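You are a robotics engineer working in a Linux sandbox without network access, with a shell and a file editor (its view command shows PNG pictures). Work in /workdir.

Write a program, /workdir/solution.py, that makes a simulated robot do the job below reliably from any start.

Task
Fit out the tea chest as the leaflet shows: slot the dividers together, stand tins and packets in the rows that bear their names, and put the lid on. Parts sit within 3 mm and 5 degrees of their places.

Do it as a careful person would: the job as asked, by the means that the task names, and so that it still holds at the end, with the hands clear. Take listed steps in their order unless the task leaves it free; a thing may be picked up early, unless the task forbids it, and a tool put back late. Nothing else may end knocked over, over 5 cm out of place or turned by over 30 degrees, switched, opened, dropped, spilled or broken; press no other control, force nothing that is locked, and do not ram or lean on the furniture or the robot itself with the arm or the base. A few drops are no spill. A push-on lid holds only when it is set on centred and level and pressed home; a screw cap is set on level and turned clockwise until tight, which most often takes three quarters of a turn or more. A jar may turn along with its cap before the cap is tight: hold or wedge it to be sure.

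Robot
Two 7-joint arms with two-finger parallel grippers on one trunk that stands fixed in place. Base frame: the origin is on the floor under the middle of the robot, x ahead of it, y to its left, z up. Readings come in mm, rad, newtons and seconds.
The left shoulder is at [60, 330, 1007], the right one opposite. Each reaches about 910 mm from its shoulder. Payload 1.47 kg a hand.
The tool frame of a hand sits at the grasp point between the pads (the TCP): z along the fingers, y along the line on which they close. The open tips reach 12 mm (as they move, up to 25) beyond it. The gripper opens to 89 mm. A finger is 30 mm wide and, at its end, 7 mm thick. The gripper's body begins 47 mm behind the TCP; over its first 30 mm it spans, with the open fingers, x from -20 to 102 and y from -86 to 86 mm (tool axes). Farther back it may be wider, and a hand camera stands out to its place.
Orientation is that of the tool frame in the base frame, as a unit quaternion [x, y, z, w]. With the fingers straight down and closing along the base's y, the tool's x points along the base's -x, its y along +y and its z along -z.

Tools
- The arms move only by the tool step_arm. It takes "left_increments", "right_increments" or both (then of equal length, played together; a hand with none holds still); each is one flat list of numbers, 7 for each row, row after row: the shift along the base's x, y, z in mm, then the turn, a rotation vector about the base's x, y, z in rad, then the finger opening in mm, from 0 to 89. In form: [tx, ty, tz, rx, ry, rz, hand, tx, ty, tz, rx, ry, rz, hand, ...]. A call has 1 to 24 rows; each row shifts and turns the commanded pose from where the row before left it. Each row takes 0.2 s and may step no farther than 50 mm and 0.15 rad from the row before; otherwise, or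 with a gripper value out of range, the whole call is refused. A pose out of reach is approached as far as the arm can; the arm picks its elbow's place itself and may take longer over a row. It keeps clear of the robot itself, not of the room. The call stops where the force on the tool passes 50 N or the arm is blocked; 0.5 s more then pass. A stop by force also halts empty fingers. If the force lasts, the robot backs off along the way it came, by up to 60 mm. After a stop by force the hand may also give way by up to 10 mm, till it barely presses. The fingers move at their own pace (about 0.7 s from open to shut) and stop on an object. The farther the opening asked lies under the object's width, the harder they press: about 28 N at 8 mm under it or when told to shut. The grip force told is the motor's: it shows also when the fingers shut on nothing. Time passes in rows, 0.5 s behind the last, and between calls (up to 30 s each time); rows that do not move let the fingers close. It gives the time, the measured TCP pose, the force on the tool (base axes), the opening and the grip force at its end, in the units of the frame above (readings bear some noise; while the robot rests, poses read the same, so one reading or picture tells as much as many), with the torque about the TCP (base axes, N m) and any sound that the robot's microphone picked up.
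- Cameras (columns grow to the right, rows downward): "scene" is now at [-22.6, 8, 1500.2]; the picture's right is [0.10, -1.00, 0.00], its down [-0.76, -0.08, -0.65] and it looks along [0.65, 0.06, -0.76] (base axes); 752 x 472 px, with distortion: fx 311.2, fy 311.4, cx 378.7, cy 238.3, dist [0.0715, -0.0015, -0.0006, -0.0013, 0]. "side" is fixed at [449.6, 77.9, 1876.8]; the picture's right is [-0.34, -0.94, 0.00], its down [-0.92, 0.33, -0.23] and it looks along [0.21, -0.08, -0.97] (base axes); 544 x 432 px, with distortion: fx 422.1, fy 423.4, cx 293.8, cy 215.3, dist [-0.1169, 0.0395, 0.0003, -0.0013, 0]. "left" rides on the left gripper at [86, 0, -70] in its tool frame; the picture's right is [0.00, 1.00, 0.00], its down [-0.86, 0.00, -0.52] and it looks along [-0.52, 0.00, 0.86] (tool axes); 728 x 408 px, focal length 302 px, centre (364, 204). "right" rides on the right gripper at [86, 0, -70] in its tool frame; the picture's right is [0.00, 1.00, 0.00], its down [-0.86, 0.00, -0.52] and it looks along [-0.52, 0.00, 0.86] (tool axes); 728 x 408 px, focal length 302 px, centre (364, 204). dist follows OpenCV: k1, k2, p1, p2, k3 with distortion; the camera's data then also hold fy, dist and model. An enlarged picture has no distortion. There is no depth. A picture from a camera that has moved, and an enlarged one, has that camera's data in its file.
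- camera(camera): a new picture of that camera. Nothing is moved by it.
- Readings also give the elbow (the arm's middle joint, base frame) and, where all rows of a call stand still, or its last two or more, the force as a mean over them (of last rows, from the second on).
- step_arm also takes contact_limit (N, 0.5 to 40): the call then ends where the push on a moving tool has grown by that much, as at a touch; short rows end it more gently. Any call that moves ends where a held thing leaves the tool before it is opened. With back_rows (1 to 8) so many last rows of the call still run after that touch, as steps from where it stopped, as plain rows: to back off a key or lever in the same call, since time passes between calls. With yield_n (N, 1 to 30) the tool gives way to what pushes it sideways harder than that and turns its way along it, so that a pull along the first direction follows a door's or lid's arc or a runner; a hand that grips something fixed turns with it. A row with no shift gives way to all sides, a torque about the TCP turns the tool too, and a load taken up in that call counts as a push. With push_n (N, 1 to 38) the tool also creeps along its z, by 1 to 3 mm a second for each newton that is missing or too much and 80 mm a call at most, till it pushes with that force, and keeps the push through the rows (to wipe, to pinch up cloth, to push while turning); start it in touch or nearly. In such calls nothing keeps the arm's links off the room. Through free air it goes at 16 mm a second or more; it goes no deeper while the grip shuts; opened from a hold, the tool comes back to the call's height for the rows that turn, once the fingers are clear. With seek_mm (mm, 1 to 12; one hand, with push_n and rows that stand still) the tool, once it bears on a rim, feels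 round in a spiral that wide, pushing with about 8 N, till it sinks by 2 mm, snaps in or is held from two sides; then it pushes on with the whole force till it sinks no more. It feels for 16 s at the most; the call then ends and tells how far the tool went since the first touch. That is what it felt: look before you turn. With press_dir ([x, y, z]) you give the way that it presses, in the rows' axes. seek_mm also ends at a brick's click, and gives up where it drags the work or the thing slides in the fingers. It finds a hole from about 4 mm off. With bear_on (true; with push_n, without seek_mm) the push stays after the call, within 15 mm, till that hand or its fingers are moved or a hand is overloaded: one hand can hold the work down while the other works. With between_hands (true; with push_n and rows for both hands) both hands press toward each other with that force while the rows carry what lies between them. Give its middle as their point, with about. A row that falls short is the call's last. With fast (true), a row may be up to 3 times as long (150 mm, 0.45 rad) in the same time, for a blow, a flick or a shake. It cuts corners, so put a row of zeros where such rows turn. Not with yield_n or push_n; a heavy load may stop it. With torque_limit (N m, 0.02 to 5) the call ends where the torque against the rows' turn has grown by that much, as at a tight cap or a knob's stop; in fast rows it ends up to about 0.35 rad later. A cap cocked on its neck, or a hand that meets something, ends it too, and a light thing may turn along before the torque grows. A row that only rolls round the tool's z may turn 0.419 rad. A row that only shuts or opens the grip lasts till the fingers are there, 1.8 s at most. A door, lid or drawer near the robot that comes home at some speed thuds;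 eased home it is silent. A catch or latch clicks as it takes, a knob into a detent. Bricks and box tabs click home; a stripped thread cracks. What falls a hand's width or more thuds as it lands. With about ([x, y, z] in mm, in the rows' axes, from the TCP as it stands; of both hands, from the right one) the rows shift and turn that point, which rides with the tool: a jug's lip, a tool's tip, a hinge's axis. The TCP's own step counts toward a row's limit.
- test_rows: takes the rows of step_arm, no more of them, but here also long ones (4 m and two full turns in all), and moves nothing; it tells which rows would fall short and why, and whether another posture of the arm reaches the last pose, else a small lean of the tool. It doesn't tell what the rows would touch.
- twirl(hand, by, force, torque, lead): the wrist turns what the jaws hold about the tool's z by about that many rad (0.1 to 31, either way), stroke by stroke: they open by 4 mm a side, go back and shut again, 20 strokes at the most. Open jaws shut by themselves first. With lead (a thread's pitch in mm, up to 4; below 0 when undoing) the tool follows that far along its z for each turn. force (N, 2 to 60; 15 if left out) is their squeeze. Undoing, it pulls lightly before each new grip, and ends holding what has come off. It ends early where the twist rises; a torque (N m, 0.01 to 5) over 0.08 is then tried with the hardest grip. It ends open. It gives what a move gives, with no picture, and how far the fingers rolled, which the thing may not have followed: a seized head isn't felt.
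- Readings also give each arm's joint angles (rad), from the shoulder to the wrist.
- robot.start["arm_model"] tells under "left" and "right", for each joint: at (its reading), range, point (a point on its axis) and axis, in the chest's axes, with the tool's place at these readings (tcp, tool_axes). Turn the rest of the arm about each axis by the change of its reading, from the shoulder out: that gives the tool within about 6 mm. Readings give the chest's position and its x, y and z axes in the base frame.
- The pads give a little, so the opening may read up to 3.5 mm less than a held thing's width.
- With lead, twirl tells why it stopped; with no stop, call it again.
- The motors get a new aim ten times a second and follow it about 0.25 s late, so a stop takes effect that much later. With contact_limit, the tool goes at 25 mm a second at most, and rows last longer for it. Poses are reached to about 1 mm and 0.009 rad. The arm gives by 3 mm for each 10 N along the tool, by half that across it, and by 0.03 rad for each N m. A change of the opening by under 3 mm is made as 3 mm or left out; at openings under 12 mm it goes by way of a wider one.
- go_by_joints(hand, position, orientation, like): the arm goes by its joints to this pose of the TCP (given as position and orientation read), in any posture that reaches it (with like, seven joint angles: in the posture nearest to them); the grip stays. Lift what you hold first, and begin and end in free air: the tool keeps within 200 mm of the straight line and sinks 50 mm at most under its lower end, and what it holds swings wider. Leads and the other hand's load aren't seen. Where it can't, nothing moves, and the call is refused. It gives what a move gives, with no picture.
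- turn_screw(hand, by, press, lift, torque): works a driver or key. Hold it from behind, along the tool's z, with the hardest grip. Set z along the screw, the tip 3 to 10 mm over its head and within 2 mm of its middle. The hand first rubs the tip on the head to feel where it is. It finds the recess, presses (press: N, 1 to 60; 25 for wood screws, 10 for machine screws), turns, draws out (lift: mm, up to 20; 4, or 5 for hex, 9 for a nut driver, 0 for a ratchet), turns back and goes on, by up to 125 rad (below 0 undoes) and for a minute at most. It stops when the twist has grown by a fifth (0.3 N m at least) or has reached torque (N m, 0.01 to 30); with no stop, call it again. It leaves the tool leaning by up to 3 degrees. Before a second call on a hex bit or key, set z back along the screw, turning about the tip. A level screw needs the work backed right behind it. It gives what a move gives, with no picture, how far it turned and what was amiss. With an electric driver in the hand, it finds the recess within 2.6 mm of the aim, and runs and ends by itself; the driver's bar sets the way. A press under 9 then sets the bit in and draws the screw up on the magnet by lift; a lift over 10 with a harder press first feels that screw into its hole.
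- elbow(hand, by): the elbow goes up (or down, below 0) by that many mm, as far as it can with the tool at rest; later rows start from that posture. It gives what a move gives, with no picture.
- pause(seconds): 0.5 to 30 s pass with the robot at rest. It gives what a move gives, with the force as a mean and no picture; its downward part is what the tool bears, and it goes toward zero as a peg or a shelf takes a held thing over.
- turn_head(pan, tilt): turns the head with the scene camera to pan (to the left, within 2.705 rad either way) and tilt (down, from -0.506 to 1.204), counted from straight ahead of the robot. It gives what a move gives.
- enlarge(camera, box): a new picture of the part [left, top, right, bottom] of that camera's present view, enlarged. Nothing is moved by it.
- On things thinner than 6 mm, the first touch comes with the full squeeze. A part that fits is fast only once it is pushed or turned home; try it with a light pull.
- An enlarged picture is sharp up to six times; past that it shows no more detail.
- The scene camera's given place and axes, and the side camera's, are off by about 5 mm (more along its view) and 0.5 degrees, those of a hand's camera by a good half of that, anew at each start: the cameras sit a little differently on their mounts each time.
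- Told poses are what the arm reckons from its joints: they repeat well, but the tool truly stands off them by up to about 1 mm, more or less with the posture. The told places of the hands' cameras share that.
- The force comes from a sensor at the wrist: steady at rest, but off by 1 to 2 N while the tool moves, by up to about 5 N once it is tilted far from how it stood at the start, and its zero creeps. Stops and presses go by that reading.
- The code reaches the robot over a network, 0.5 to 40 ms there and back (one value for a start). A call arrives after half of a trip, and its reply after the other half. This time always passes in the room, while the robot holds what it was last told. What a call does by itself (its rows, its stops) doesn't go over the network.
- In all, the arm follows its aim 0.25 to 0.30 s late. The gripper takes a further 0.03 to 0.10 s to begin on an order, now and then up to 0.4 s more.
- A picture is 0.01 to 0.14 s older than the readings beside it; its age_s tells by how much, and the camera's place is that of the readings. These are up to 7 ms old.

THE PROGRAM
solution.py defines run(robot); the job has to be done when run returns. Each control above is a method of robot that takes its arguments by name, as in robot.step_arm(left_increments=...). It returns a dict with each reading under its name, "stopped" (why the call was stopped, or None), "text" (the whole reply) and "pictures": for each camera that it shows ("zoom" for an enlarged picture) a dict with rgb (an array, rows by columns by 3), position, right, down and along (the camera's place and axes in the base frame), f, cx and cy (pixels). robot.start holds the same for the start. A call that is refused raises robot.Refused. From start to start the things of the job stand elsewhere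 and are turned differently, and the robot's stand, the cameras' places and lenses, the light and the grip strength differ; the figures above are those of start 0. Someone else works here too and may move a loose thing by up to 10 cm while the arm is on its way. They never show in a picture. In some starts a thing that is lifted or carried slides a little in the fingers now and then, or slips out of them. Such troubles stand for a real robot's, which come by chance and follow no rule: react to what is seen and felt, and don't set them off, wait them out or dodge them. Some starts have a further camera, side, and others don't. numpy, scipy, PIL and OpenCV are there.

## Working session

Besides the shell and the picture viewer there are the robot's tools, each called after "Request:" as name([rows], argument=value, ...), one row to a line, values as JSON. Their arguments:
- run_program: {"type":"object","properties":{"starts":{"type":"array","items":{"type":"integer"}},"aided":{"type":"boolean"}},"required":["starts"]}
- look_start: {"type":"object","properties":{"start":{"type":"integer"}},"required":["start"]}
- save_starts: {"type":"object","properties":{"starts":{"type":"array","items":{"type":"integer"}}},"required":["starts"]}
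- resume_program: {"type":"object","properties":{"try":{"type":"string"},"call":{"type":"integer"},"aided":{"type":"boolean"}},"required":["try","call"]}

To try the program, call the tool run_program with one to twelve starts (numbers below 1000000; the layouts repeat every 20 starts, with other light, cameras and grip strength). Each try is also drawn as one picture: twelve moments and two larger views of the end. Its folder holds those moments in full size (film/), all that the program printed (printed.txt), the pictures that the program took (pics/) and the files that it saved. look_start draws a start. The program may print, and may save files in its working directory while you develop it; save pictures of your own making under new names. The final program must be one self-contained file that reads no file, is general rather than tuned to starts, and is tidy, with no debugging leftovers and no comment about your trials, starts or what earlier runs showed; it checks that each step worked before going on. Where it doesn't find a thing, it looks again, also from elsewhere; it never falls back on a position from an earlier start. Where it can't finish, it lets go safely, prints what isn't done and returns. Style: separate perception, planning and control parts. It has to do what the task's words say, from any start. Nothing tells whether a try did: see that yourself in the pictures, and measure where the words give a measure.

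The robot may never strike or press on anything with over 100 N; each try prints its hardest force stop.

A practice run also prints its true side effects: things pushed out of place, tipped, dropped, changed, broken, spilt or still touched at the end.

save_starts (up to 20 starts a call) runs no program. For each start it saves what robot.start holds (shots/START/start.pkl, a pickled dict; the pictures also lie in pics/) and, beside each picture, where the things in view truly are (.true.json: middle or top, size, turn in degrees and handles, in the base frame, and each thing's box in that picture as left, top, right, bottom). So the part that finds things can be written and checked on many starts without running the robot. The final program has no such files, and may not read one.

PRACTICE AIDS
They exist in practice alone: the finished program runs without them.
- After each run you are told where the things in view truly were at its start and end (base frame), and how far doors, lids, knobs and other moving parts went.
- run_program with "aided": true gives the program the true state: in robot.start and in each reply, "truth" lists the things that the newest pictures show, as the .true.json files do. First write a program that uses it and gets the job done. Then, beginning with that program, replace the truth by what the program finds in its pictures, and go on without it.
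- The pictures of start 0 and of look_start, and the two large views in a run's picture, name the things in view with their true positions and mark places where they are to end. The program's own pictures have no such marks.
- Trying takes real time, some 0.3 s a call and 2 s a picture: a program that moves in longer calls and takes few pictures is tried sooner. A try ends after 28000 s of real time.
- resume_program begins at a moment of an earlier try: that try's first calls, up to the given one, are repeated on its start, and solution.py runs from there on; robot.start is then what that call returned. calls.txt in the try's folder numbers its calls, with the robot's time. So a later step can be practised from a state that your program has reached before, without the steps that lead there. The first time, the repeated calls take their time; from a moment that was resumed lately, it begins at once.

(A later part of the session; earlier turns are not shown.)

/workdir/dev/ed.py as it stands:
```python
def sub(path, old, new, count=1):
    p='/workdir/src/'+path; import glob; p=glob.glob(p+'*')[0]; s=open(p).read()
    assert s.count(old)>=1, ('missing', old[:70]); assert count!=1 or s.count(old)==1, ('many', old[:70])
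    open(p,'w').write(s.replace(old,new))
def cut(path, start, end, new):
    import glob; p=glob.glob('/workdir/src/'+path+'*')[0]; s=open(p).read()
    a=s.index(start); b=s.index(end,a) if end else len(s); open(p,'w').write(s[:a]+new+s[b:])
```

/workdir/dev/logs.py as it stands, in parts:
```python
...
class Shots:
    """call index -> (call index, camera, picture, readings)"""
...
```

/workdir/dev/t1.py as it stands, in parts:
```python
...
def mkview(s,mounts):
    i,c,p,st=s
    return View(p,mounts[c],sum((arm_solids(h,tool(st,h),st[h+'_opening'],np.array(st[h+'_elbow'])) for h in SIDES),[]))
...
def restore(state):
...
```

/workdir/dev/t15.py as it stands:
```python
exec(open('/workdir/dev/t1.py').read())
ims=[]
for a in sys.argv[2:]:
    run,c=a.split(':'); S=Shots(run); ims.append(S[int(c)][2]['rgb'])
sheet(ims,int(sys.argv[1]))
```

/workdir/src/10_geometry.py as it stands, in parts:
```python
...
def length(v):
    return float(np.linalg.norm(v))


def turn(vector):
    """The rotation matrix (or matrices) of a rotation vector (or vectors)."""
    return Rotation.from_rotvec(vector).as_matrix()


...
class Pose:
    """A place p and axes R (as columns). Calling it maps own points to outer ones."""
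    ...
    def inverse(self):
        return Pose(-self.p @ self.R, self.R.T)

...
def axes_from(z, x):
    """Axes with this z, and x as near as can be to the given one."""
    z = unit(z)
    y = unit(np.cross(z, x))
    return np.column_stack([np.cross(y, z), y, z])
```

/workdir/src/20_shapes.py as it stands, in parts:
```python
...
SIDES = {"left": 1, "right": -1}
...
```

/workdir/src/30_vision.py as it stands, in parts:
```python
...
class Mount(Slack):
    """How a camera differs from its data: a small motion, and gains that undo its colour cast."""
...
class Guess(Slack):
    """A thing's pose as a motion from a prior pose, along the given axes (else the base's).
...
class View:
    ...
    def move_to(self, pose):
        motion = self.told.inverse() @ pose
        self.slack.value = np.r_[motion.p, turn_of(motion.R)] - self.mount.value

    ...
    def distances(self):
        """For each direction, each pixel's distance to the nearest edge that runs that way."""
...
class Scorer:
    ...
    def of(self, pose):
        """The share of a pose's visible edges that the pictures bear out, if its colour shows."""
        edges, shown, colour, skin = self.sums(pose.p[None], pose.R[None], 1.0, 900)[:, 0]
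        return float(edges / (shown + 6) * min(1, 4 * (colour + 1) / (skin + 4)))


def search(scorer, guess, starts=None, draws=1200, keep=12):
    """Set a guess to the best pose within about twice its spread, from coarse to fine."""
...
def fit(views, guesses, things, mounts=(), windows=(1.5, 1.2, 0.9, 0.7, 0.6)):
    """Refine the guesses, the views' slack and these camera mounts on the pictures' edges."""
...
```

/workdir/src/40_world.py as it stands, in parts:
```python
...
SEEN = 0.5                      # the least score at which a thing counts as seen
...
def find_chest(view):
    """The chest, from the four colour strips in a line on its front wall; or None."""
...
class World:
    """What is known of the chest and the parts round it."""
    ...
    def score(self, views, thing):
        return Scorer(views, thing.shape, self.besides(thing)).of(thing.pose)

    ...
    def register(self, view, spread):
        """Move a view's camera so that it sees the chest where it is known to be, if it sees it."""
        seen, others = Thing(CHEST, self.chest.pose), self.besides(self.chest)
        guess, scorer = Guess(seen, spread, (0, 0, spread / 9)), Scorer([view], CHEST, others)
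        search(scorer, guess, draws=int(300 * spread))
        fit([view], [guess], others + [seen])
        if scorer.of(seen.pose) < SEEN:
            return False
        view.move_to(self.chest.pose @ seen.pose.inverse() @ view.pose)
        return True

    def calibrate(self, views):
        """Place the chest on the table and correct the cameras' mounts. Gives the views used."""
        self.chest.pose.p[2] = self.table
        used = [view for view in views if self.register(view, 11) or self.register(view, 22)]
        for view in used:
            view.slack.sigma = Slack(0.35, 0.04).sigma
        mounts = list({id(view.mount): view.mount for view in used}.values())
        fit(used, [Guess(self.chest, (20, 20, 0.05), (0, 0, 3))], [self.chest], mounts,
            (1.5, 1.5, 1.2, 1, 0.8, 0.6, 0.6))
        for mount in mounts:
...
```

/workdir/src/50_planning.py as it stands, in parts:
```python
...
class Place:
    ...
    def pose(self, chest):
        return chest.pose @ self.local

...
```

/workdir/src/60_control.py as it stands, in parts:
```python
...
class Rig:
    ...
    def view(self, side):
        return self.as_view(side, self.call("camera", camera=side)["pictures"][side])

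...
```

View /workdir/v/a.png

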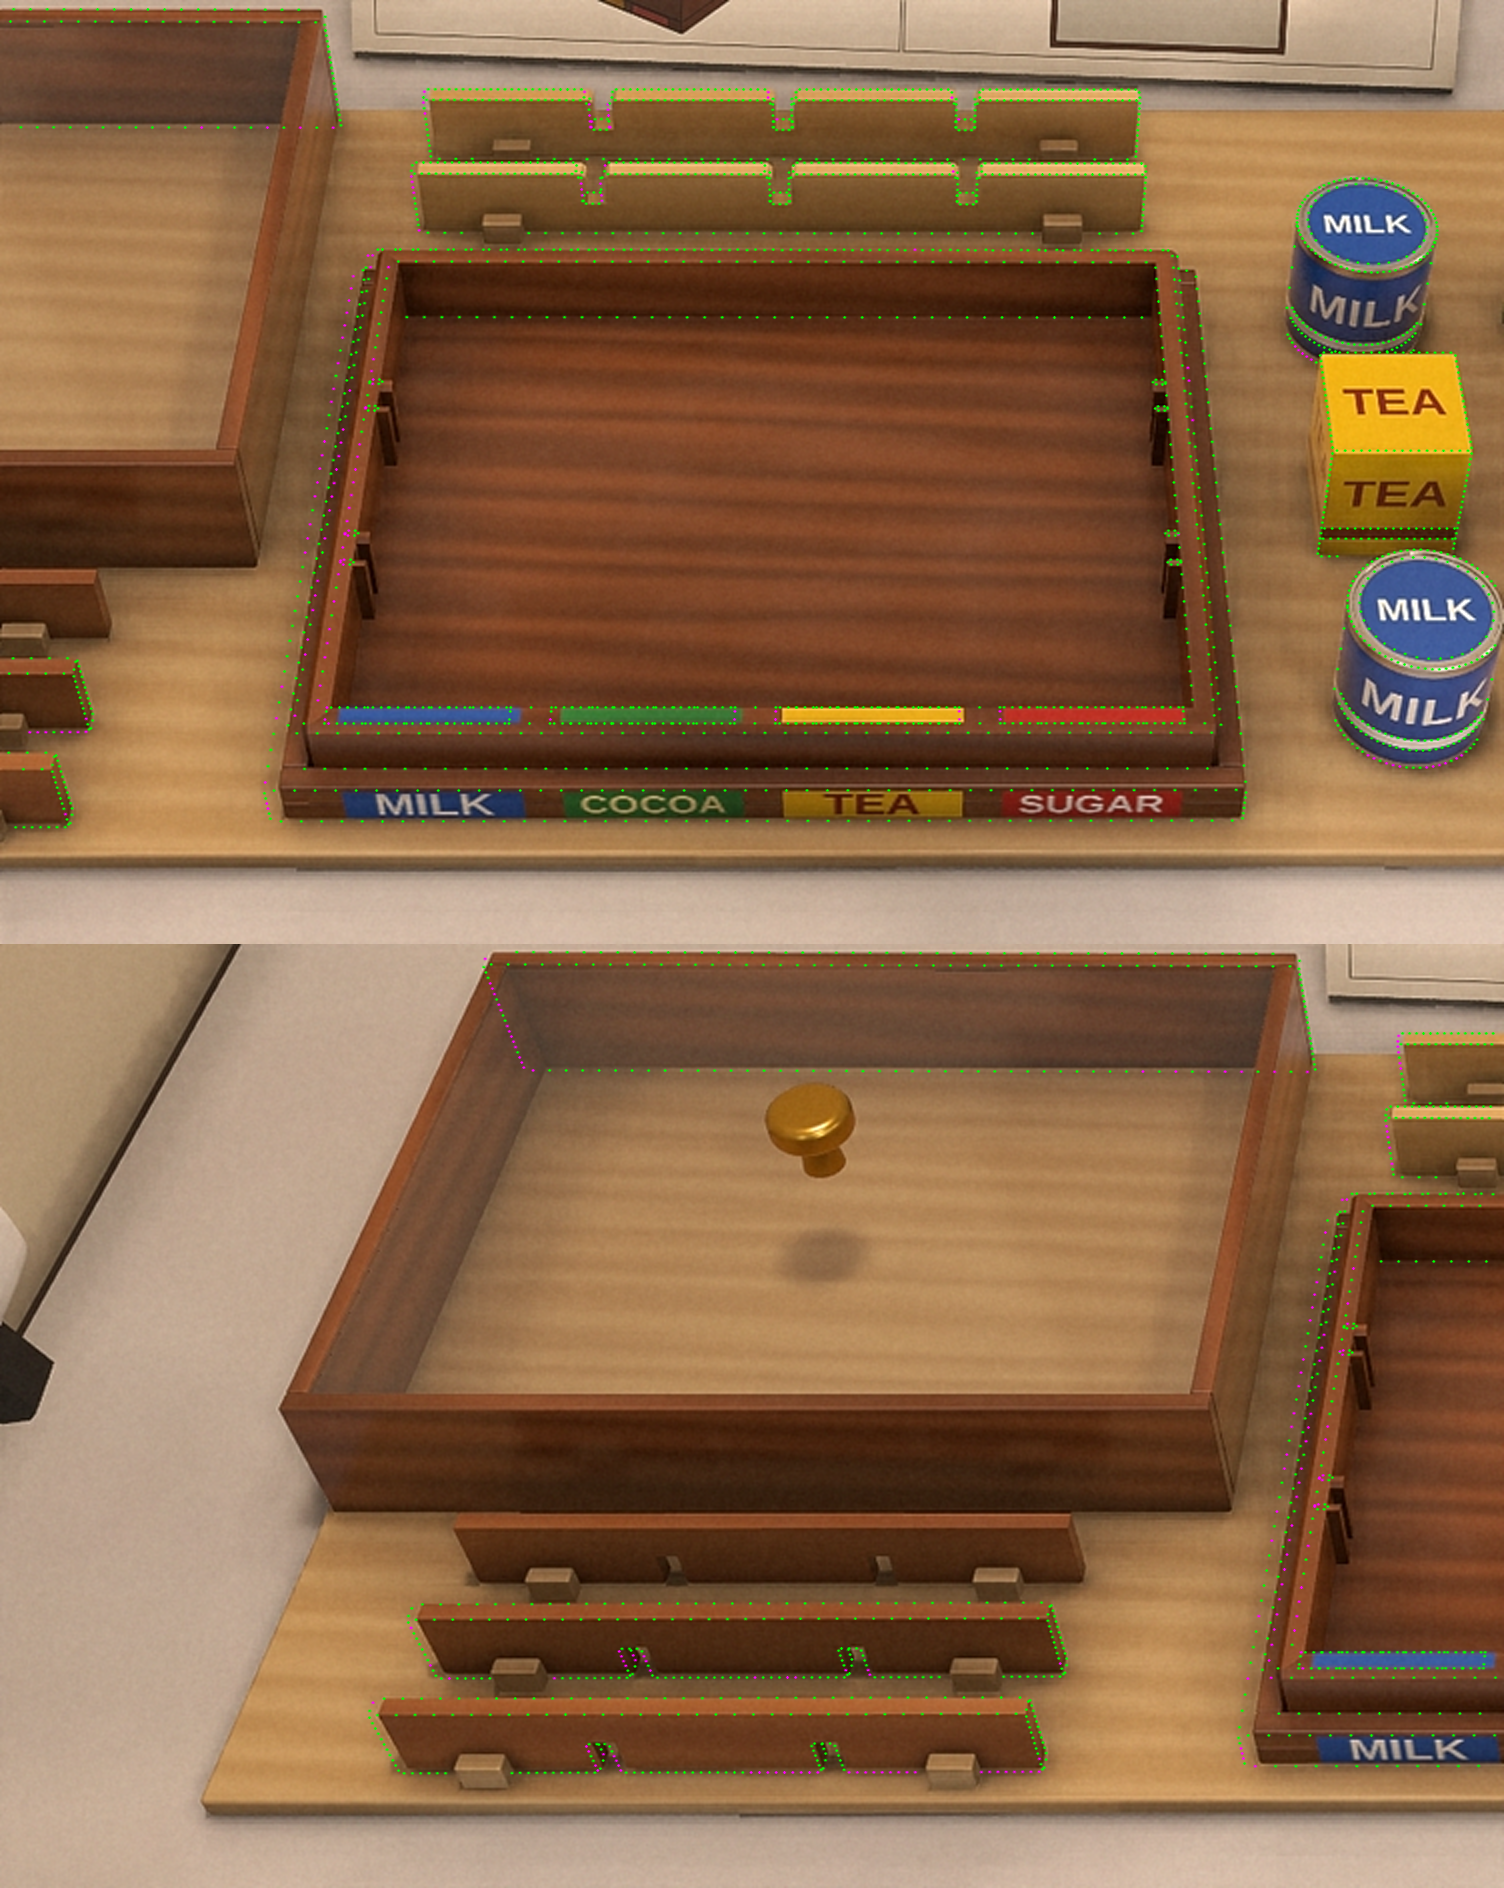

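```bash
cd /workdir; ./nt 013_start108 212 292 | cut -c1-170; grep "track chest" runs/013_start108/notes.txt | tail -22 | cut -c1-110
```

```text
[212] l t253 n1 [0. 0. 0.] -> [624.2 338.8 767.7] F [1.9 -0.2 0.4] op 5.9 
[213] l t254 n3 [0.7 -0.1 4. ] -> [623.6 339.1 771.5] F [1. 0.1 -0.7] op 5.9 [627.9 345.8 745.2] yaw -90.2 up [-9.8 -0. ] | no truth near
[214] l t255 n3 [0.3 0. 4. ] -> [624.2 339.1 775.6] F [-0.3 0.1 -0.9] op 5.9 [628.6 345.7 749.3] yaw -90.2 up [-9.8 0. ] | no truth near
[215] l t256 n3 [-0.1 0. 4. ] -> [624.6 339.2 779.5] F [0.2 0.2 -0.9] op 5.9 [629. 345.8 753.2] yaw -90.3 up [-9.8 0. ] | no truth near
[216] l t257 n3 [0.1 0.1 4. ] -> [624.6 339.4 783.2] F [0.1 -0.1 -0.7] op 5.9 [629. 346. 756.9] yaw -90.3 up [-9.8 0. ] | no truth near
[216] take None
[217] l t262 n18 [39. -233. 39.] -> [662.8 105. 822.4] F [0.2 0.5 0.2] op 5.9 [669.6 105.1 795.8] yaw 179.5 up [-0.2 0.1] | no truth near
[218] track chest n1 0.72 [669.9 39.7 728.1] yaw -0.1 up [0. -0.] d [-0.7 -0.3 0.4] [0. 0. 0.] 
[220] track short n3 0.68 [669.4 104.7 794.7] yaw 179.4 up [-0.4 0. ] d [-0.5 0.4 1. ] [0.1 0.1 0.1] | no truth near
[221] l t264 n2 [1.5 1. -8.6] -> [664.4 105.8 813.9] F [0.1 -0.2 -0.4] op 5.9 [669.2 105.6 785.9] yaw 179.9 up [3.3 -0.1] | no truth near
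[222] l t265 n1 [-0.1 0.2 -0.1] -> [664.6 106. 814. ] F [0.3 -0.2 -0.5] op 5.9 [669.6 105.8 786. ] yaw 179.9 up [2.9 -0.1] | no truth near
[223] l t266 n2 [0. 0. -3.3] -> [664.2 106. 810.4] F [0.2 0.2 0.3] op 5.9 [669.2 105.8 782.4] yaw 179.9 up [2.9 -0.1] | no truth near
[224] l t267 n2 [0. 0. -3.3] -> [664.2 106.5 806.3] F [0.5 0.2 0.1] op 5.9 [669.2 106.3 778.3] yaw 179.9 up [2.9 -0.1] | no truth near
[225] l t268 n2 [0. 0. -3.3] -> [664.2 106.3 803.2] F [0.2 0.4 -0.1] op 5.9 [669.2 106.1 775.2] yaw 179.9 up [2.9 -0.1] | no truth near
[226] l t269 n1 [0.8 0.1 0. ] -> [665.4 106.2 803.1] F [0.3 0.7 0.1] op 5.9 [670.4 106. 775.1] yaw 179.9 up [2.9 -0.1] | no truth near
[227] l t270 n1 [0.8 0.2 0. ] -> [666.1 107.6 803.8] F [-0.2 0.4 0.1] op 5.9 [671.1 107.4 775.8] yaw 179.9 up [2.9 -0.1] | no truth near
[228] l t270 n1 [0.6 0.1 0. ] -> [666. 107.5 803.7] F [0.1 0.4 0.1] op 5.9 [671. 107.3 775.7] yaw 179.9 up [2.9 -0.1] | no truth near
[229] l t271 n1 [0.7 0.1 0. ] -> [666.2 107.3 803.7] F [-2.4 0.8 1. ] op 5.9 [671.1 107.1 775.7] yaw 179.9 up [3. -0.1] | no truth near
[230] l t272 n1 [-0.7 0.3 -1.2] -> [666. 106.6 802.5] F [-3.5 0.8 0.6] op 5.9 [671.3 106.5 774.6] yaw -180.0 up [2.3 -0.2] | no truth near
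[231] l t273 n1 [-1. 0.3 -1.2] -> [665.3 107.6 801.3] F [-1.1 0.4 0.2] op 5.9 [671. 107.4 773.4] yaw -180.0 up [1.5 -0.1] | no truth near
[232] l t274 n1 [-0.2 0.1 -1.2] -> [664.7 107.8 800.2] F [-1.5 0.3 -0.6] op 5.9 [670.8 107.6 772.4] yaw 179.9 up [0.7 -0.1] | no truth near
[233] l t274 n1 [-0.3 0.1 -1.3] -> [664.5 107.4 799.4] F [-3.7 1.2 0.9] op 5.9 [670.8 107.2 771.7] yaw -180.0 up [0.2 -0.1] | no truth near
[234] l t275 n1 [-2.4 0. 0. ] -> [662.7 107.4 798.7] F [0.2 0.5 0.4] op 5.9 [669.1 107.2 771. ] yaw -180.0 up [-0. -0.1] | no truth near
[234] enter True
[235] l t276 n2 [0.1 0.2 -2.8] -> [662.9 108.7 795.8] F [-0.2 0.3 0.1] op 5.9 [669.3 108.6 768.1] yaw -180.0 up [0.1 -0.2] | no truth near
[236] l t277 n2 [-0.1 0.1 -3. ] -> [662.9 108.1 792.3] F [0.4 0.2 0.1] op 5.9 [669.3 108. 764.6] yaw -180.0 up [0.1 -0.2] | no truth near
[237] l t278 n2 [0.1 0.1 -3. ] -> [663.5 107.8 791.6] F [-0.4 1.1 3.1] op 5.9 [670. 107.6 763.9] yaw -179.9 up [-0.1 -0.1] | no truth near
[238] l t279 n1 [-0.1 0.4 -1.8] -> [663.3 107.9 791.6] F [0.1 0.5 4.1] op 5.9 [669.8 107.7 763.9] yaw -180.0 up [-0.2 -0. ] | no truth near
[239] l t280 n1 [1.2 0.2 -0.1] -> [663.7 107.9 791.5] F [-1.7 0.6 6.2] op 5.9 [670.2 107.7 763.8] yaw -180.0 up [-0.1 -0. ] | no truth near
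[240] l t280 n1 [0.6 0.2 0.5] -> [663.8 107.8 791.5] F [-1.7 0.5 5. ] op 5.9 [670.3 107.6 763.8] yaw -180.0 up [-0.1 -0. ] | no truth near
[241] l t281 n1 [0.6 0.2 0.1] -> [664.3 107.9 791.5] F [-3.5 0.9 5.7] op 5.9 [670.7 107.7 763.8] yaw -180.0 up [-0. -0.1] | no truth near
[242] l t282 n1 [-0. 0.3 0.4] -> [664.3 107.9 791.5] F [-3.4 1. 5.8] op 5.9 [670.7 107.7 763.8] yaw -180.0 up [-0. -0.1] | no truth near
[243] l t283 n1 [-1.2 0.4 0.4] -> [664.3 108.1 791.5] F [-0.6 -0.7 3.4] op 5.9 [670.8 107.8 763.8] yaw -180.0 up [-0.2 0.1] | no truth near
[244] l t283 n1 [-0.2 -0.2 -1.6] -> [664.2 108.2 791.5] F [-0.1 -0.5 5.3] op 5.9 [670.7 107.9 763.8] yaw -180.0 up [-0.2 0.1] | no truth near
[245] l t284 n1 [-1.2 -0.2 0.2] -> [663.8 108.3 791.6] F [0.6 0.2 5.2] op 5.9 [670.3 108. 763.9] yaw -179.9 up [-0.2 0.1] | no truth near
[246] l t285 n1 [-1. 0.1 0.2] -> [663.1 108.2 791.9] F [0.9 0. 3.9] op 5.9 [669.6 107.9 764.2] yaw -179.9 up [-0.2 0.1] | no truth near
[247] l t286 n1 [-0.9 0. -0.2] -> [663. 108.3 791.9] F [1.4 0.1 5. ] op 5.9 [669.6 108. 764.2] yaw -179.9 up [-0.4 0.1] | no truth near
[248] l t286 n1 [1.2 0. 0.1] -> [663.4 108.3 791.8] F [0.6 0.4 5.2] op 5.9 [669.9 108. 764.1] yaw -179.9 up [-0.2 0.1] | no truth near
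[249] l t287 n1 [1.2 0.1 0.2] -> [663.4 108.3 791.8] F [0.4 0.2 4.1] op 5.9 [669.9 108. 764.1] yaw -180.0 up [-0.2 0.1] | no truth near
[250] l t288 n1 [1.2 0.1 -0.1] -> [664.4 108.5 791.5] F [-1.7 0.4 5. ] op 5.9 [670.9 108.3 763.8] yaw -180.0 up [-0.1 -0. ] | no truth near
[251] l t289 n1 [0.6 0.1 0.1] -> [664.5 108.5 791.5] F [-4.2 0.8 6. ] op 5.9 [671. 108.3 763.8] yaw -180.0 up [-0.1 -0.1] | no truth near
[252] l t290 n1 [-1.2 0.3 0.4] -> [664.1 108.6 791.5] F [-0.2 -0.7 3.9] op 5.9 [670.6 108.3 763.8] yaw -180.0 up [-0.1 0.1] | no truth near
[253] l t290 n1 [-1.2 -0.2 -0.2] -> [663.2 108.7 791.4] F [0.5 0.1 4. ] op 5.9 [669.7 108.4 763.7] yaw -179.9 up [-0.2 0.1] | no truth near
[254] l t291 n1 [-1. 0. -0.1] -> [662.7 108.8 791.7] F [1.1 0.1 3.4] op 5.9 [669.3 108.5 764. ] yaw -179.9 up [-0.4 0.1] | no truth near
[255] l t292 n1 [0.4 0. -1.6] -> [663.3 108.7 791.6] F [0.2 0.7 6. ] op 5.9 [669.8 108.4 763.9] yaw -180.0 up [-0.2 0.1] | no truth near
[256] l t293 n1 [-1.2 0.2 0.4] -> [662.6 108.9 791.8] F [2.4 0.1 4.3] op 5.9 [669.2 108.6 764.1] yaw -179.9 up [-0.4 0.1] | no truth near
[256] push_home False
[257] l t294 n6 [1.6 -0.9 36. ] -> [662.3 109.2 822.6] F [-0.2 0.8 0. ] op 5.9 [668.8 109. 794.9] yaw -180.0 up [-0.1 -0.1] | no truth near
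[258] track chest n1 0.71 [670.7 40.1 728.4] yaw -0.2 up [0. -0.] d [0.8 0.3 0.7] [0. -0. -0.1] 
[260] track short n3 0.70 [670. 109.4 795.8] yaw -179.9 up [0. -0.4] d [1.4 -0.3 -0.5] [0.2 -0.2 -0. ] | no truth near
[261] l t297 n2 [1.5 -3.1 -9.3] -> [664.5 106.1 814.1] F [0.3 0.5 0.2] op 5.9 [670.9 106. 786.9] yaw 179.5 up [2.8 0.1] | no truth near
[262] l t298 n1 [-0.7 -0. -0.8] -> [662.9 106.3 812.6] F [0.4 0.4 0.2] op 5.9 [669.3 106.2 785.4] yaw 179.7 up [2.8 0. ] | no truth near
[263] l t299 n1 [0.9 -0.2 0.7] -> [664.1 106.4 813.7] F [0.2 0.1 0.1] op 5.9 [670.5 106.3 786.5] yaw 179.5 up [2.8 0.1] | no truth near
[264] l t300 n2 [0. 0. -3.3] -> [664.1 106.3 810.1] F [-0.1 0.5 0.1] op 5.9 [670.5 106.2 782.9] yaw 179.6 up [2.8 0. ] | no truth near
[265] l t301 n2 [0. 0. -3.3] -> [664.2 106. 807. ] F [-0.1 0.5 0. ] op 5.9 [670.6 105.9 779.8] yaw 179.6 up [2.8 0. ] | no truth near
[266] l t302 n2 [0. 0. -3.3] -> [664. 106.1 803.4] F [0.2 0.4 0.1] op 5.9 [670.4 106. 776.2] yaw 179.6 up [2.8 0. ] | no truth near
[267] l t302 n1 [0.8 0.1 0. ] -> [665. 105.9 803.2] F [0.3 0.4 0.2] op 5.9 [671.4 105.8 776. ] yaw 179.5 up [2.8 0.1] | no truth near
[268] l t303 n1 [0.8 0.1 0. ] -> [664.9 105.9 803.2] F [0.3 0.4 0.1] op 5.9 [671.3 105.8 776. ] yaw 179.5 up [2.8 0.1] | no truth near
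[269] l t304 n1 [0.8 0.1 0. ] -> [666. 106. 803.1] F [0.3 0.2 -0.1] op 5.9 [672.4 105.9 775.9] yaw 179.6 up [2.8 0. ] | no truth near
[270] l t305 n1 [0.8 0.1 0. ] -> [666.1 105.9 803.2] F [-2.2 0.4 0.8] op 5.9 [672.4 105.8 776. ] yaw 179.6 up [2.9 0. ] | no truth near
[271] l t305 n1 [-0.6 0.1 -1.3] -> [665.9 106.2 801.7] F [-1.6 -0.1 0.3] op 5.9 [672.6 106.1 774.6] yaw 179.8 up [2.2 0.2] | no truth near
[272] l t306 n1 [-0.3 -0. -1.3] -> [665.4 106.4 800.7] F [-3.3 1.1 0.9] op 5.9 [672.4 106.4 773.7] yaw 179.9 up [1.6 0.1] | no truth near
[273] l t307 n1 [-0.9 0.4 -1.3] -> [664.8 106.6 799.3] F [-1.4 -0.3 0.1] op 5.9 [672.1 106.5 772.3] yaw 179.8 up [0.9 0.2] | no truth near
[274] l t308 n1 [-0.2 -0.1 -1.3] -> [664.9 107.1 798.6] F [-1.3 0.4 0.4] op 5.9 [672.4 107. 771.7] yaw 179.8 up [0.4 0.2] | no truth near
[275] l t309 n1 [-1.2 0. 0. ] -> [663.8 107.1 798.4] F [0. 0.4 0.2] op 5.9 [671.4 107. 771.5] yaw 179.8 up [0.3 0.2] | no truth near
[275] enter True
[276] l t310 n2 [0. 0.1 -2.9] -> [663.7 107.1 795.1] F [0.3 0.2 0.2] op 5.9 [671.2 107. 768.2] yaw 179.8 up [0.4 0.2] | no truth near
[277] l t310 n2 [0.1 0.1 -2.9] -> [663.9 106.7 791.6] F [-0.1 0.3 0.1] op 5.9 [671.4 106.6 764.7] yaw 179.8 up [0.4 0.2] | no truth near
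[278] l t312 n2 [-0. 0.1 -3. ] -> [663.8 106.9 789.7] F [0.3 0.5 -0.2] op 5.9 [671.3 106.8 762.8] yaw 179.8 up [0.4 0.2] | no truth near
[279] l t312 n2 [0.1 0.2 -3. ] -> [664.5 106.9 786.1] F [-0.2 0.6 0.2] op 5.9 [672. 106.8 759.2] yaw 179.8 up [0.4 0.2] | no truth near
[280] l t314 n2 [-0.1 0.2 -2.9] -> [664.3 106.9 782.8] F [-0.2 -0.5 0.2] op 5.9 [672.1 107. 756. ] yaw 179.9 up [-0.1 -0.3] | no truth near
[281] l t314 n2 [-0.1 -0.2 -2.9] -> [664.4 106.9 780.5] F [0. -0.3 0.7] op 5.9 [672.2 107. 753.7] yaw 179.8 up [-0.2 -0.2] | no truth near
[282] l t316 n2 [0. -0.1 -2.7] -> [664.3 107. 778.1] F [0.7 -0.3 1.2] op 5.9 [672.1 107.1 751.3] yaw 179.7 up [-0.1 -0.3] | no truth near
[283] l t316 n2 [0.2 -0.1 -2.5] -> [664.4 106.9 778. ] F [-1.3 0.9 5.5] op 5.9 [672.1 107. 751.2] yaw 179.9 up [0. -0.3] | no truth near
[284] l t317 n1 [-0.5 0.3 -1.2] -> [664.4 106.9 778. ] F [-2.9 1.5 7.2] op 5.9 [672.1 107. 751.2] yaw 179.9 up [0. -0.3] | no truth near
[285] l t318 n1 [-1. 0.5 -1.2] -> [664.4 107. 778. ] F [-0.5 0.2 7.4] op 5.9 [672.2 107.1 751.2] yaw 179.7 up [-0.1 -0.2] | no truth near
[286] l t319 n1 [-0.2 0.1 -1.2] -> [664.4 107. 778. ] F [-0.5 0.6 9.5] op 5.9 [672.2 107.1 751.2] yaw 179.8 up [-0.1 -0.2] | no truth near
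[286] push_home True
[287] l t320 n1 [0. 0. 0.] -> [664.2 107. 777.9] F [0.4 0.3 0.3] op 19.9 
[288] l t321 n3 [-3. -1.4 33.4] -> [659.6 105.7 804.7] F [0.2 0.6 0.1] op 19.9 
[289] track chest n1 0.73 [670.8 40.2 727.9] yaw -0.3 up [0. -0.] d [0.1 0.2 0.2] [-0. 0. -0.] 
[291] track short n3 0.80 [671.2 106.5 749.7] yaw 179.8 up [-0. 1.6] d [-0. -0.3 -0.2] [1.6 0. 0.1] | no truth near
[291] FILLED misfit [44.0, 22.0, 0.0]
[291] FILL milk tin [66. 99. 32.] cpu 44
[292] r t327 n15 [-209.6 -170.1 83.1] -> [429.7 -419.5 1000.4] F [0.1 -0.6 0.7] op 88.9 
[162]   track chest n1 0.70 [670.8  39.9 728.4] yaw -0.1 up [0. 0.] d [ 0.5 -0.4  0.7] [-0.   0.   0.1] 
[174]   track chest n1 0.73 [670.4  39.9 728. ] yaw -0.2 up [0. 0.] d [-0.4  0.   0.3] [-0.  0. -0.] 
[204]   track chest n1 0.66 [670.7  40.  728.1] yaw -0.1 up [0. 0.] d [0.3 0.1 0.4] [0. 0. 0.] 
[218]   track chest n1 0.72 [669.9  39.7 728.1] yaw -0.1 up [ 0. -0.] d [-0.7 -0.3  0.4] [0. 0. 0.] 
[258]   track chest n1 0.71 [670.7  40.1 728.4] yaw -0.2 up [ 0. -0.] d [0.8 0.3 0.7] [ 0.  -0.  -0.1] 
[289]   track chest n1 0.73 [670.8  40.2 727.9] yaw -0.3 up [ 0. -0.] d [0.1 0.2 0.2] [-0.  0. -0.] 
[300]   track chest n1 0.70 [670.   40.3 727.7] yaw -0.2 up [ 0. -0.] d [-0.8  0.1  0. ] [-0.  0.  0.] 
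[307]   track chest n1 0.73 [670.2  40.2 727.7] yaw -0.3 up [0. 0.] d [ 0.2 -0.   0. ] [-0.  0. -0.] 
[315]   track chest n1 0.76 [669.4  39.4 727.3] yaw -0.3 up [0. 0.] d [-0.7 -0.8 -0.4] [-0.  0.  0.] 
[320]   track chest n1 0.74 [669.7  38.7 727.1] yaw -0.3 up [0. 0.] d [ 0.2 -0.7 -0.6] [-0.  0. -0.] 
[333]   track chest n3 0.78 [669.7  39.6 727.8] yaw -0.3 up [0. 0.] d [-0.   0.9  0.1] [-0. -0.  0.] 
[340]   track chest n1 0.78 [670.2  39.1 727.3] yaw -0.3 up [0. 0.] d [ 0.6 -0.6 -0.4] [-0. -0.  0.] 
[347]   track chest n1 0.76 [670.3  39.8 728.8] yaw -0.2 up [0. 0.] d [0.  0.8 1.1] [-0. -0.  0.] 
[353]   track chest n3 0.79 [669.7  39.7 727.9] yaw -0.3 up [0. 0.] d [-0.6 -0.1  0.2] [-0. -0. -0.] 
[368]   track chest n3 0.72 [669.6  39.7 728. ] yaw -0.3 up [0. 0.] d [-0.1 -0.1  0.3] [-0. -0.  0.] 
[392]   track chest n3 0.35 [669.6  39.7 728. ] yaw -0.3 up [0. 0.] d [0.  0.  0.3] [0. 0. 0.] 
[392]   track chest n3 0.38 [669.6  39.7 728. ] yaw -0.3 up [0. 0.] d [0.  0.  0.3] [0. 0. 0.] 
[398]   track chest n3 0.70 [666.6  74.8 727.7] yaw -1.8 up [ 0. -0.] d [-2.2  0.6 -0. ] [0.  0.  0.4] 
[423]   track chest n3 0.70 [666.5  74.9 727.7] yaw -1.8 up [ 0. -0.] d [-0.1  0.1  0.1] [0. 0. 0.] 
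[451]   track chest n3 0.69 [666.6  74.8 727.7] yaw -1.8 up [ 0. -0.] d [ 0.  -0.1 -0. ] [ 0.  0. -0.] 
[476]   track chest n3 0.69 [666.6  74.9 727.7] yaw -1.8 up [ 0. -0.] d [ 0.   0.1 -0. ] [ 0.  0. -0.] 
[501]   track chest n3 0.67 [666.6  74.9 727.6] yaw -1.8 up [ 0. -0.] d [ 0.  0. -0.] [ 0. -0.  0.] 
```

```bash
cd /workdir; ./nt 013_start108 378 390 | cut -c1-150; python3 - <<'E'
exec(open('/workdir/dev/t1.py').read())
S=Shots('013_start108'); print([(c,S.at[c][0]) for c in sorted(S.at) if c>495])
print([(t['name'],t['centre'],t['yaw'],t['tilt']) for t in S.log[max(S.at)][2]['truth']])
E
python3 dev/t15.py 2 013_start108:499 013_start108:501 013_start108:505 013_start108:508 013_start108:510 013_start108:503
```

```text
[378] r t463 n11 [-229.9 -340. 73. ] -> [429.5 -420.3 999.2] F [0.2 0.1 0.1] op 60.1 
[379] r t466 n10 [248.1 98.7 -194.2] -> [678.5 -321.1 804.9] F [0.2 0.1 0.4] op 64.0 
[380] track milk t n1 0.85 [679.4 -322.2 751.9] yaw 0.0 up [-0. 0.] d [1.4 -0.6 0.2] [-0. -0. 0.] | [-0.4 1.2 0.1] yaw -77.0 tilt 0
[380] approach False
[381] r t467 n2 [0.5 -1.1 0.3] -> [677.9 -323. 804.9] F [-0.3 0.3 -0.2] op 64.0 
[382] r t469 n5 [1.1 0.8 -22. ] -> [678.6 -321.8 782.6] F [-0.2 0. 0.1] op 64.0 
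[383] r t470 n1 [0. 0. 0.] -> [678.7 -321.8 782.8] F [0. -0.1 0.4] op 46.8 
[383] take None
[384] r t473 n11 [-17.1 195.8 50.1] -> [663.7 -130.1 834.2] F [0.4 -4.8 1. ] op 46.8 [664.5 -130.8 803.3] yaw 10.8 up [-0.1 0.6] | [-0.5 0.8 -0.3] yaw
[386] r t475 n2 [0. 0. 60.] -> [662.6 -51.2 893. ] F [0.2 0.2 0.1] op 60.1 
[388] r t480 n14 [-232.5 -369. 107.2] -> [429.8 -419.2 999.6] F [0.1 0.2 0. ] op 60.1 
[389] SURVEY
[(499, 'scene'), (500, 'scene'), (501, 'scene'), (503, 'left'), (505, 'left'), (508, 'right'), (510, 'right')]
[('milk tin', [670.0, 175.0, 760.0], -91.0, 0), ('milk tin', [264.0, 68.0, 23.0], -35.0, 90), ('milk tin', [735.0, 172.0, 760.0], -91.0, 0), ('cocoa tin', [734.0, 106.0, 762.0], -91.0, 0), ('cocoa tin', [759.0, -130.0, 752.0], -117.0, 90), ('cocoa tin', [599.0, -236.0, 754.0], -90.0, 0), ('tea packet', [769.0, -312.0, 753.0], -90.0, 0), ('tea packet', [688.0, -103.0, 750.0], 89.0, 90), ('tea packet', [600.0, -289.0, 753.0], -113.0, 0), ('sugar packet', [630.0, -31.0, 786.0], -178.0, 90), ('sugar packet', [737.0, -31.0, 758.0], -2.0, 90), ('sugar packet', [599.0, -399.0, 753.0], -79.0, 0), ('long divider', [634.0, 76.0, 750.0], -92.0, 0), ('long divider', [700.0, 74.0, 750.0], -92.0, 0), ('short divider', [667.0, 75.0, 750.0], 178.0, 0), ('short divider', [665.0, 9.0, 750.0], 178.0, 0)]
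```

View /workdir/v/a.png

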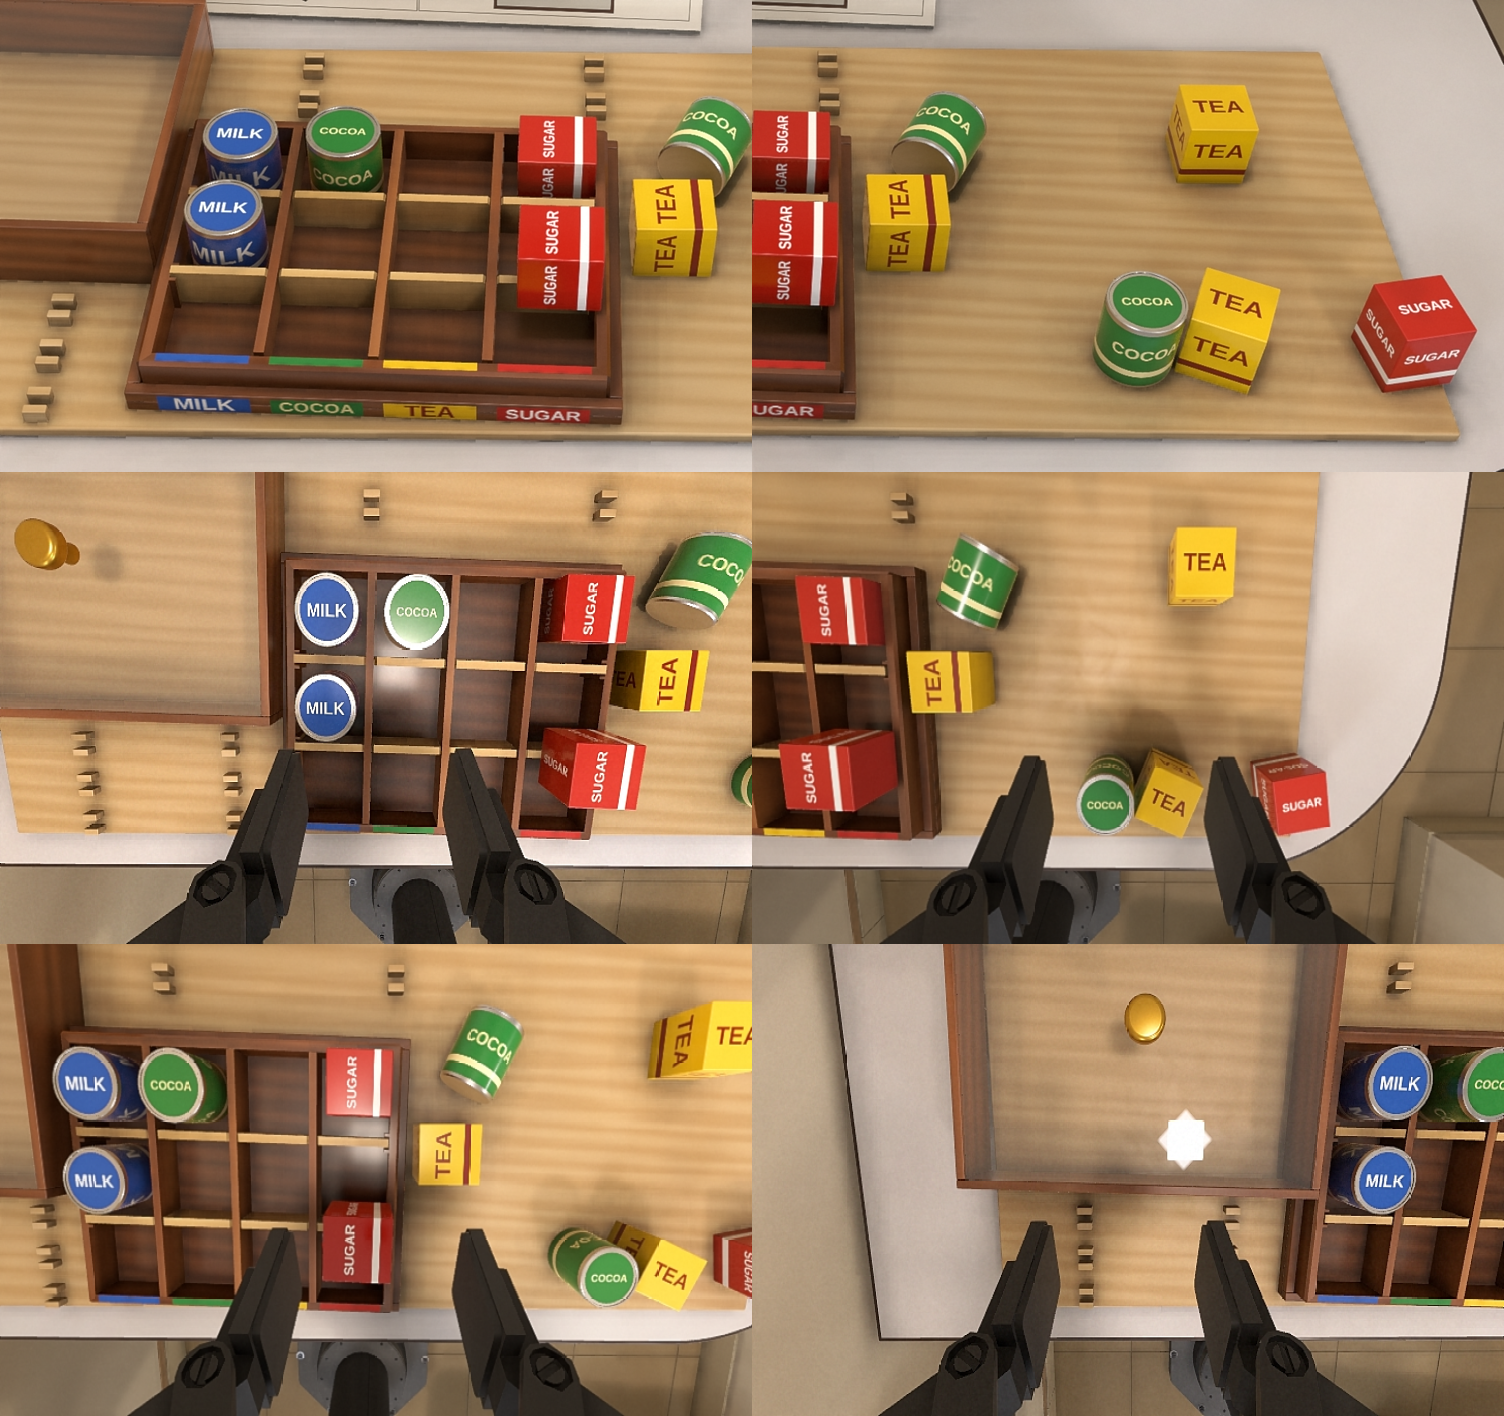

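```bash
cd /workdir; cat > dev/t16.py <<'E'
# calibration stress test: perturb the told camera poses, compare the resulting camera poses
exec(open('/workdir/dev/t1.py').read())
rnd=np.random.default_rng(int(sys.argv[2]) if len(sys.argv)>2 else 0)
for f in sorted(glob.glob('/workdir/runs/01[23]*'))[int(sys.argv[1])::2]:
    run=f.split('/')[-1]; S=Shots(run); cs=[c for c in sorted(S.at) if c<=20]
    W0,m0=restore(S.log[24][2]['state']); res=[]; t=time.process_time()
    for trial in range(2):
        m={"scene": Mount((5, 5, 10), 0.6), **{side: Mount((3, 3, 6), 0.35) for side in SIDES}}
        vs=[mkview(S[c],m) for c in cs[-6:]]
        err={id(x):rnd.normal(size=6)*x.sigma*0.7*trial for x in m.values()}
        for v in vs:
            e=err[id(v.mount)]; v.told=v.told@Pose(e[:3],turn(e[3:]))
        ch=find_chest(vs[0]); W=World(ch); W.table=W0.table
        used=W.calibrate(vs[1:])
        res.append(' '.join(f'{W.score([v],W.chest):.2f}' if v in used else '----' for v in vs[1:])+f' ch {W.chest.pose.p.round(1)} d '+' '.join(f'{length(v.pose.p-W.chest.pose.p):.1f}' for v in vs[1:][::2][:2]+vs[-1:]))
    print(run[4:],' | '.join(res),f'{(time.process_time()-t)/2:.0f}s',flush=True)
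E
python3 - <<'E'
exec(open('dev/ed.py').read())
sub('40','''        search(scorer, guess, draws=int(300 * spread))
        fit([view], [guess], others + [seen])
        if scorer.of(seen.pose) < SEEN:
            return False
        view.move_to(self.chest.pose @ seen.pose.inverse() @ view.pose)
        return True
''','''        search(scorer, guess, draws=int(300 * spread))
        fit([view], [guess], others + [seen])
        found = {seen.pose: scorer.of(seen.pose)}
        # The chest's many parallel edges also match in part at slightly wrong distances.
        first, sight = seen.pose, seen.pose.p - view.pose.p
        for share in np.linspace(-0.03, 0.03, 8) if spread > 5 else ():
            seen.pose = first + share * sight
            guess = Guess(seen, (1.5, 1.5, length(sight) / 300), 0.15, axes_from(sight, X))
            search(scorer, guess, draws=300)
            fit([view], [guess], others + [seen])
            found[seen.pose] = scorer.of(seen.pose)
        best = max(found, key=found.get)
        if found[best] >= SEEN:
            view.move_to(self.chest.pose @ best.inverse() @ view.pose)
        return found[best] >= SEEN
''')
E
export OMP_NUM_THREADS=1 OPENBLAS_NUM_THREADS=1; (python3 dev/t16.py 0 > /tmp/o0 2>&1 &  python3 dev/t16.py 1 > /tmp/o1 2>&1; wait); cat /tmp/o0 /tmp/o1
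```

```text
start1 0.79 0.72 0.75 0.70 0.74 ch [669.1  39.6 728. ] d 1038.9 251.3 260.3 | 0.79 0.72 0.75 0.70 0.74 ch [669.   39.6 728. ] d 1038.8 251.3 260.3 5s
start103 0.79 0.72 0.76 0.71 0.72 ch [669.   38.8 728.1] d 1041.7 253.0 261.0 | 0.79 0.72 0.77 0.71 0.71 ch [669.   38.8 728.1] d 1041.6 253.0 261.0 5s
start105 0.82 0.70 0.76 0.73 0.79 ch [669.7  39.  727.7] d 1050.6 252.8 250.5 | 0.82 0.70 0.76 0.73 0.78 ch [669.7  39.  727.7] d 1050.6 252.8 250.5 5s
start107 0.83 0.75 0.75 0.74 0.75 ch [669.2  39.8 727.9] d 1029.9 263.8 257.4 | 0.83 0.75 0.75 0.75 0.76 ch [669.2  39.8 727.9] d 1029.9 263.8 257.4 4s
start3 0.79 0.74 0.75 0.74 0.77 ch [669.   40.1 727.8] d 1041.4 256.6 257.9 | 0.79 0.74 0.75 0.75 0.77 ch [669.   40.1 727.8] d 1041.3 256.6 257.9 4s
start105 0.83 0.70 0.76 0.73 0.77 ch [669.4  39.4 727.7] d 1050.6 253.1 247.2 | 0.83 0.70 0.76 0.73 0.77 ch [669.4  39.3 727.7] d 1050.6 253.1 247.2 4s
start109 0.78 0.71 0.73 0.75 0.74 ch [669.   40.1 727.8] d 1035.5 265.6 261.9 | 0.78 0.48 0.73 0.72 0.68 ch [661.4  47.2 727.8] d 1035.6 265.5 262.2 4s
start102 0.82 0.64 0.72 0.75 0.76 ch [669.9  40.7 728.2] d 1028.9 258.1 257.8 | 0.82 0.64 0.71 0.75 0.76 ch [669.8  40.7 728.2] d 1028.8 258.0 257.8 5s
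start104 0.72 0.83 0.70 0.74 0.71 ch [668.6  39.2 728.2] d 1037.0 261.0 263.4 | 0.72 0.83 0.70 0.74 0.71 ch [668.6  39.2 728.2] d 1037.0 261.0 263.4 4s
start106 0.74 0.75 0.78 0.71 0.73 ch [668.8  39.4 727.4] d 1044.2 252.9 255.9 | 0.74 0.75 0.78 0.71 0.74 ch [668.8  39.4 727.4] d 1044.1 252.9 256.0 5s
start2 0.84 0.74 0.75 0.74 0.73 ch [669.9  39.5 728.4] d 1038.0 254.7 254.9 | 0.84 0.73 0.76 0.74 0.74 ch [669.8  39.5 728.4] d 1038.0 254.7 254.9 5s
start4 0.81 0.74 0.76 0.71 0.74 ch [668.6  39.6 727.6] d 1035.2 267.6 262.3 | 0.81 0.74 0.76 0.71 0.74 ch [668.6  39.6 727.6] d 1035.2 267.6 262.4 4s
start108 0.78 0.72 0.76 0.73 0.75 ch [669.3  39.6 727.7] d 1032.7 263.6 263.4 | 0.78 0.72 0.77 0.72 0.75 ch [669.2  39.5 727.7] d 1032.7 263.6 263.4 4s
start110 0.73 0.72 0.75 0.72 0.75 ch [669.3  40.7 727.5] d 1049.9 251.9 247.8 | 0.73 0.71 0.74 0.72 0.69 ch [667.6  42.2 727.5] d 1050.0 251.9 248.5 4s
```

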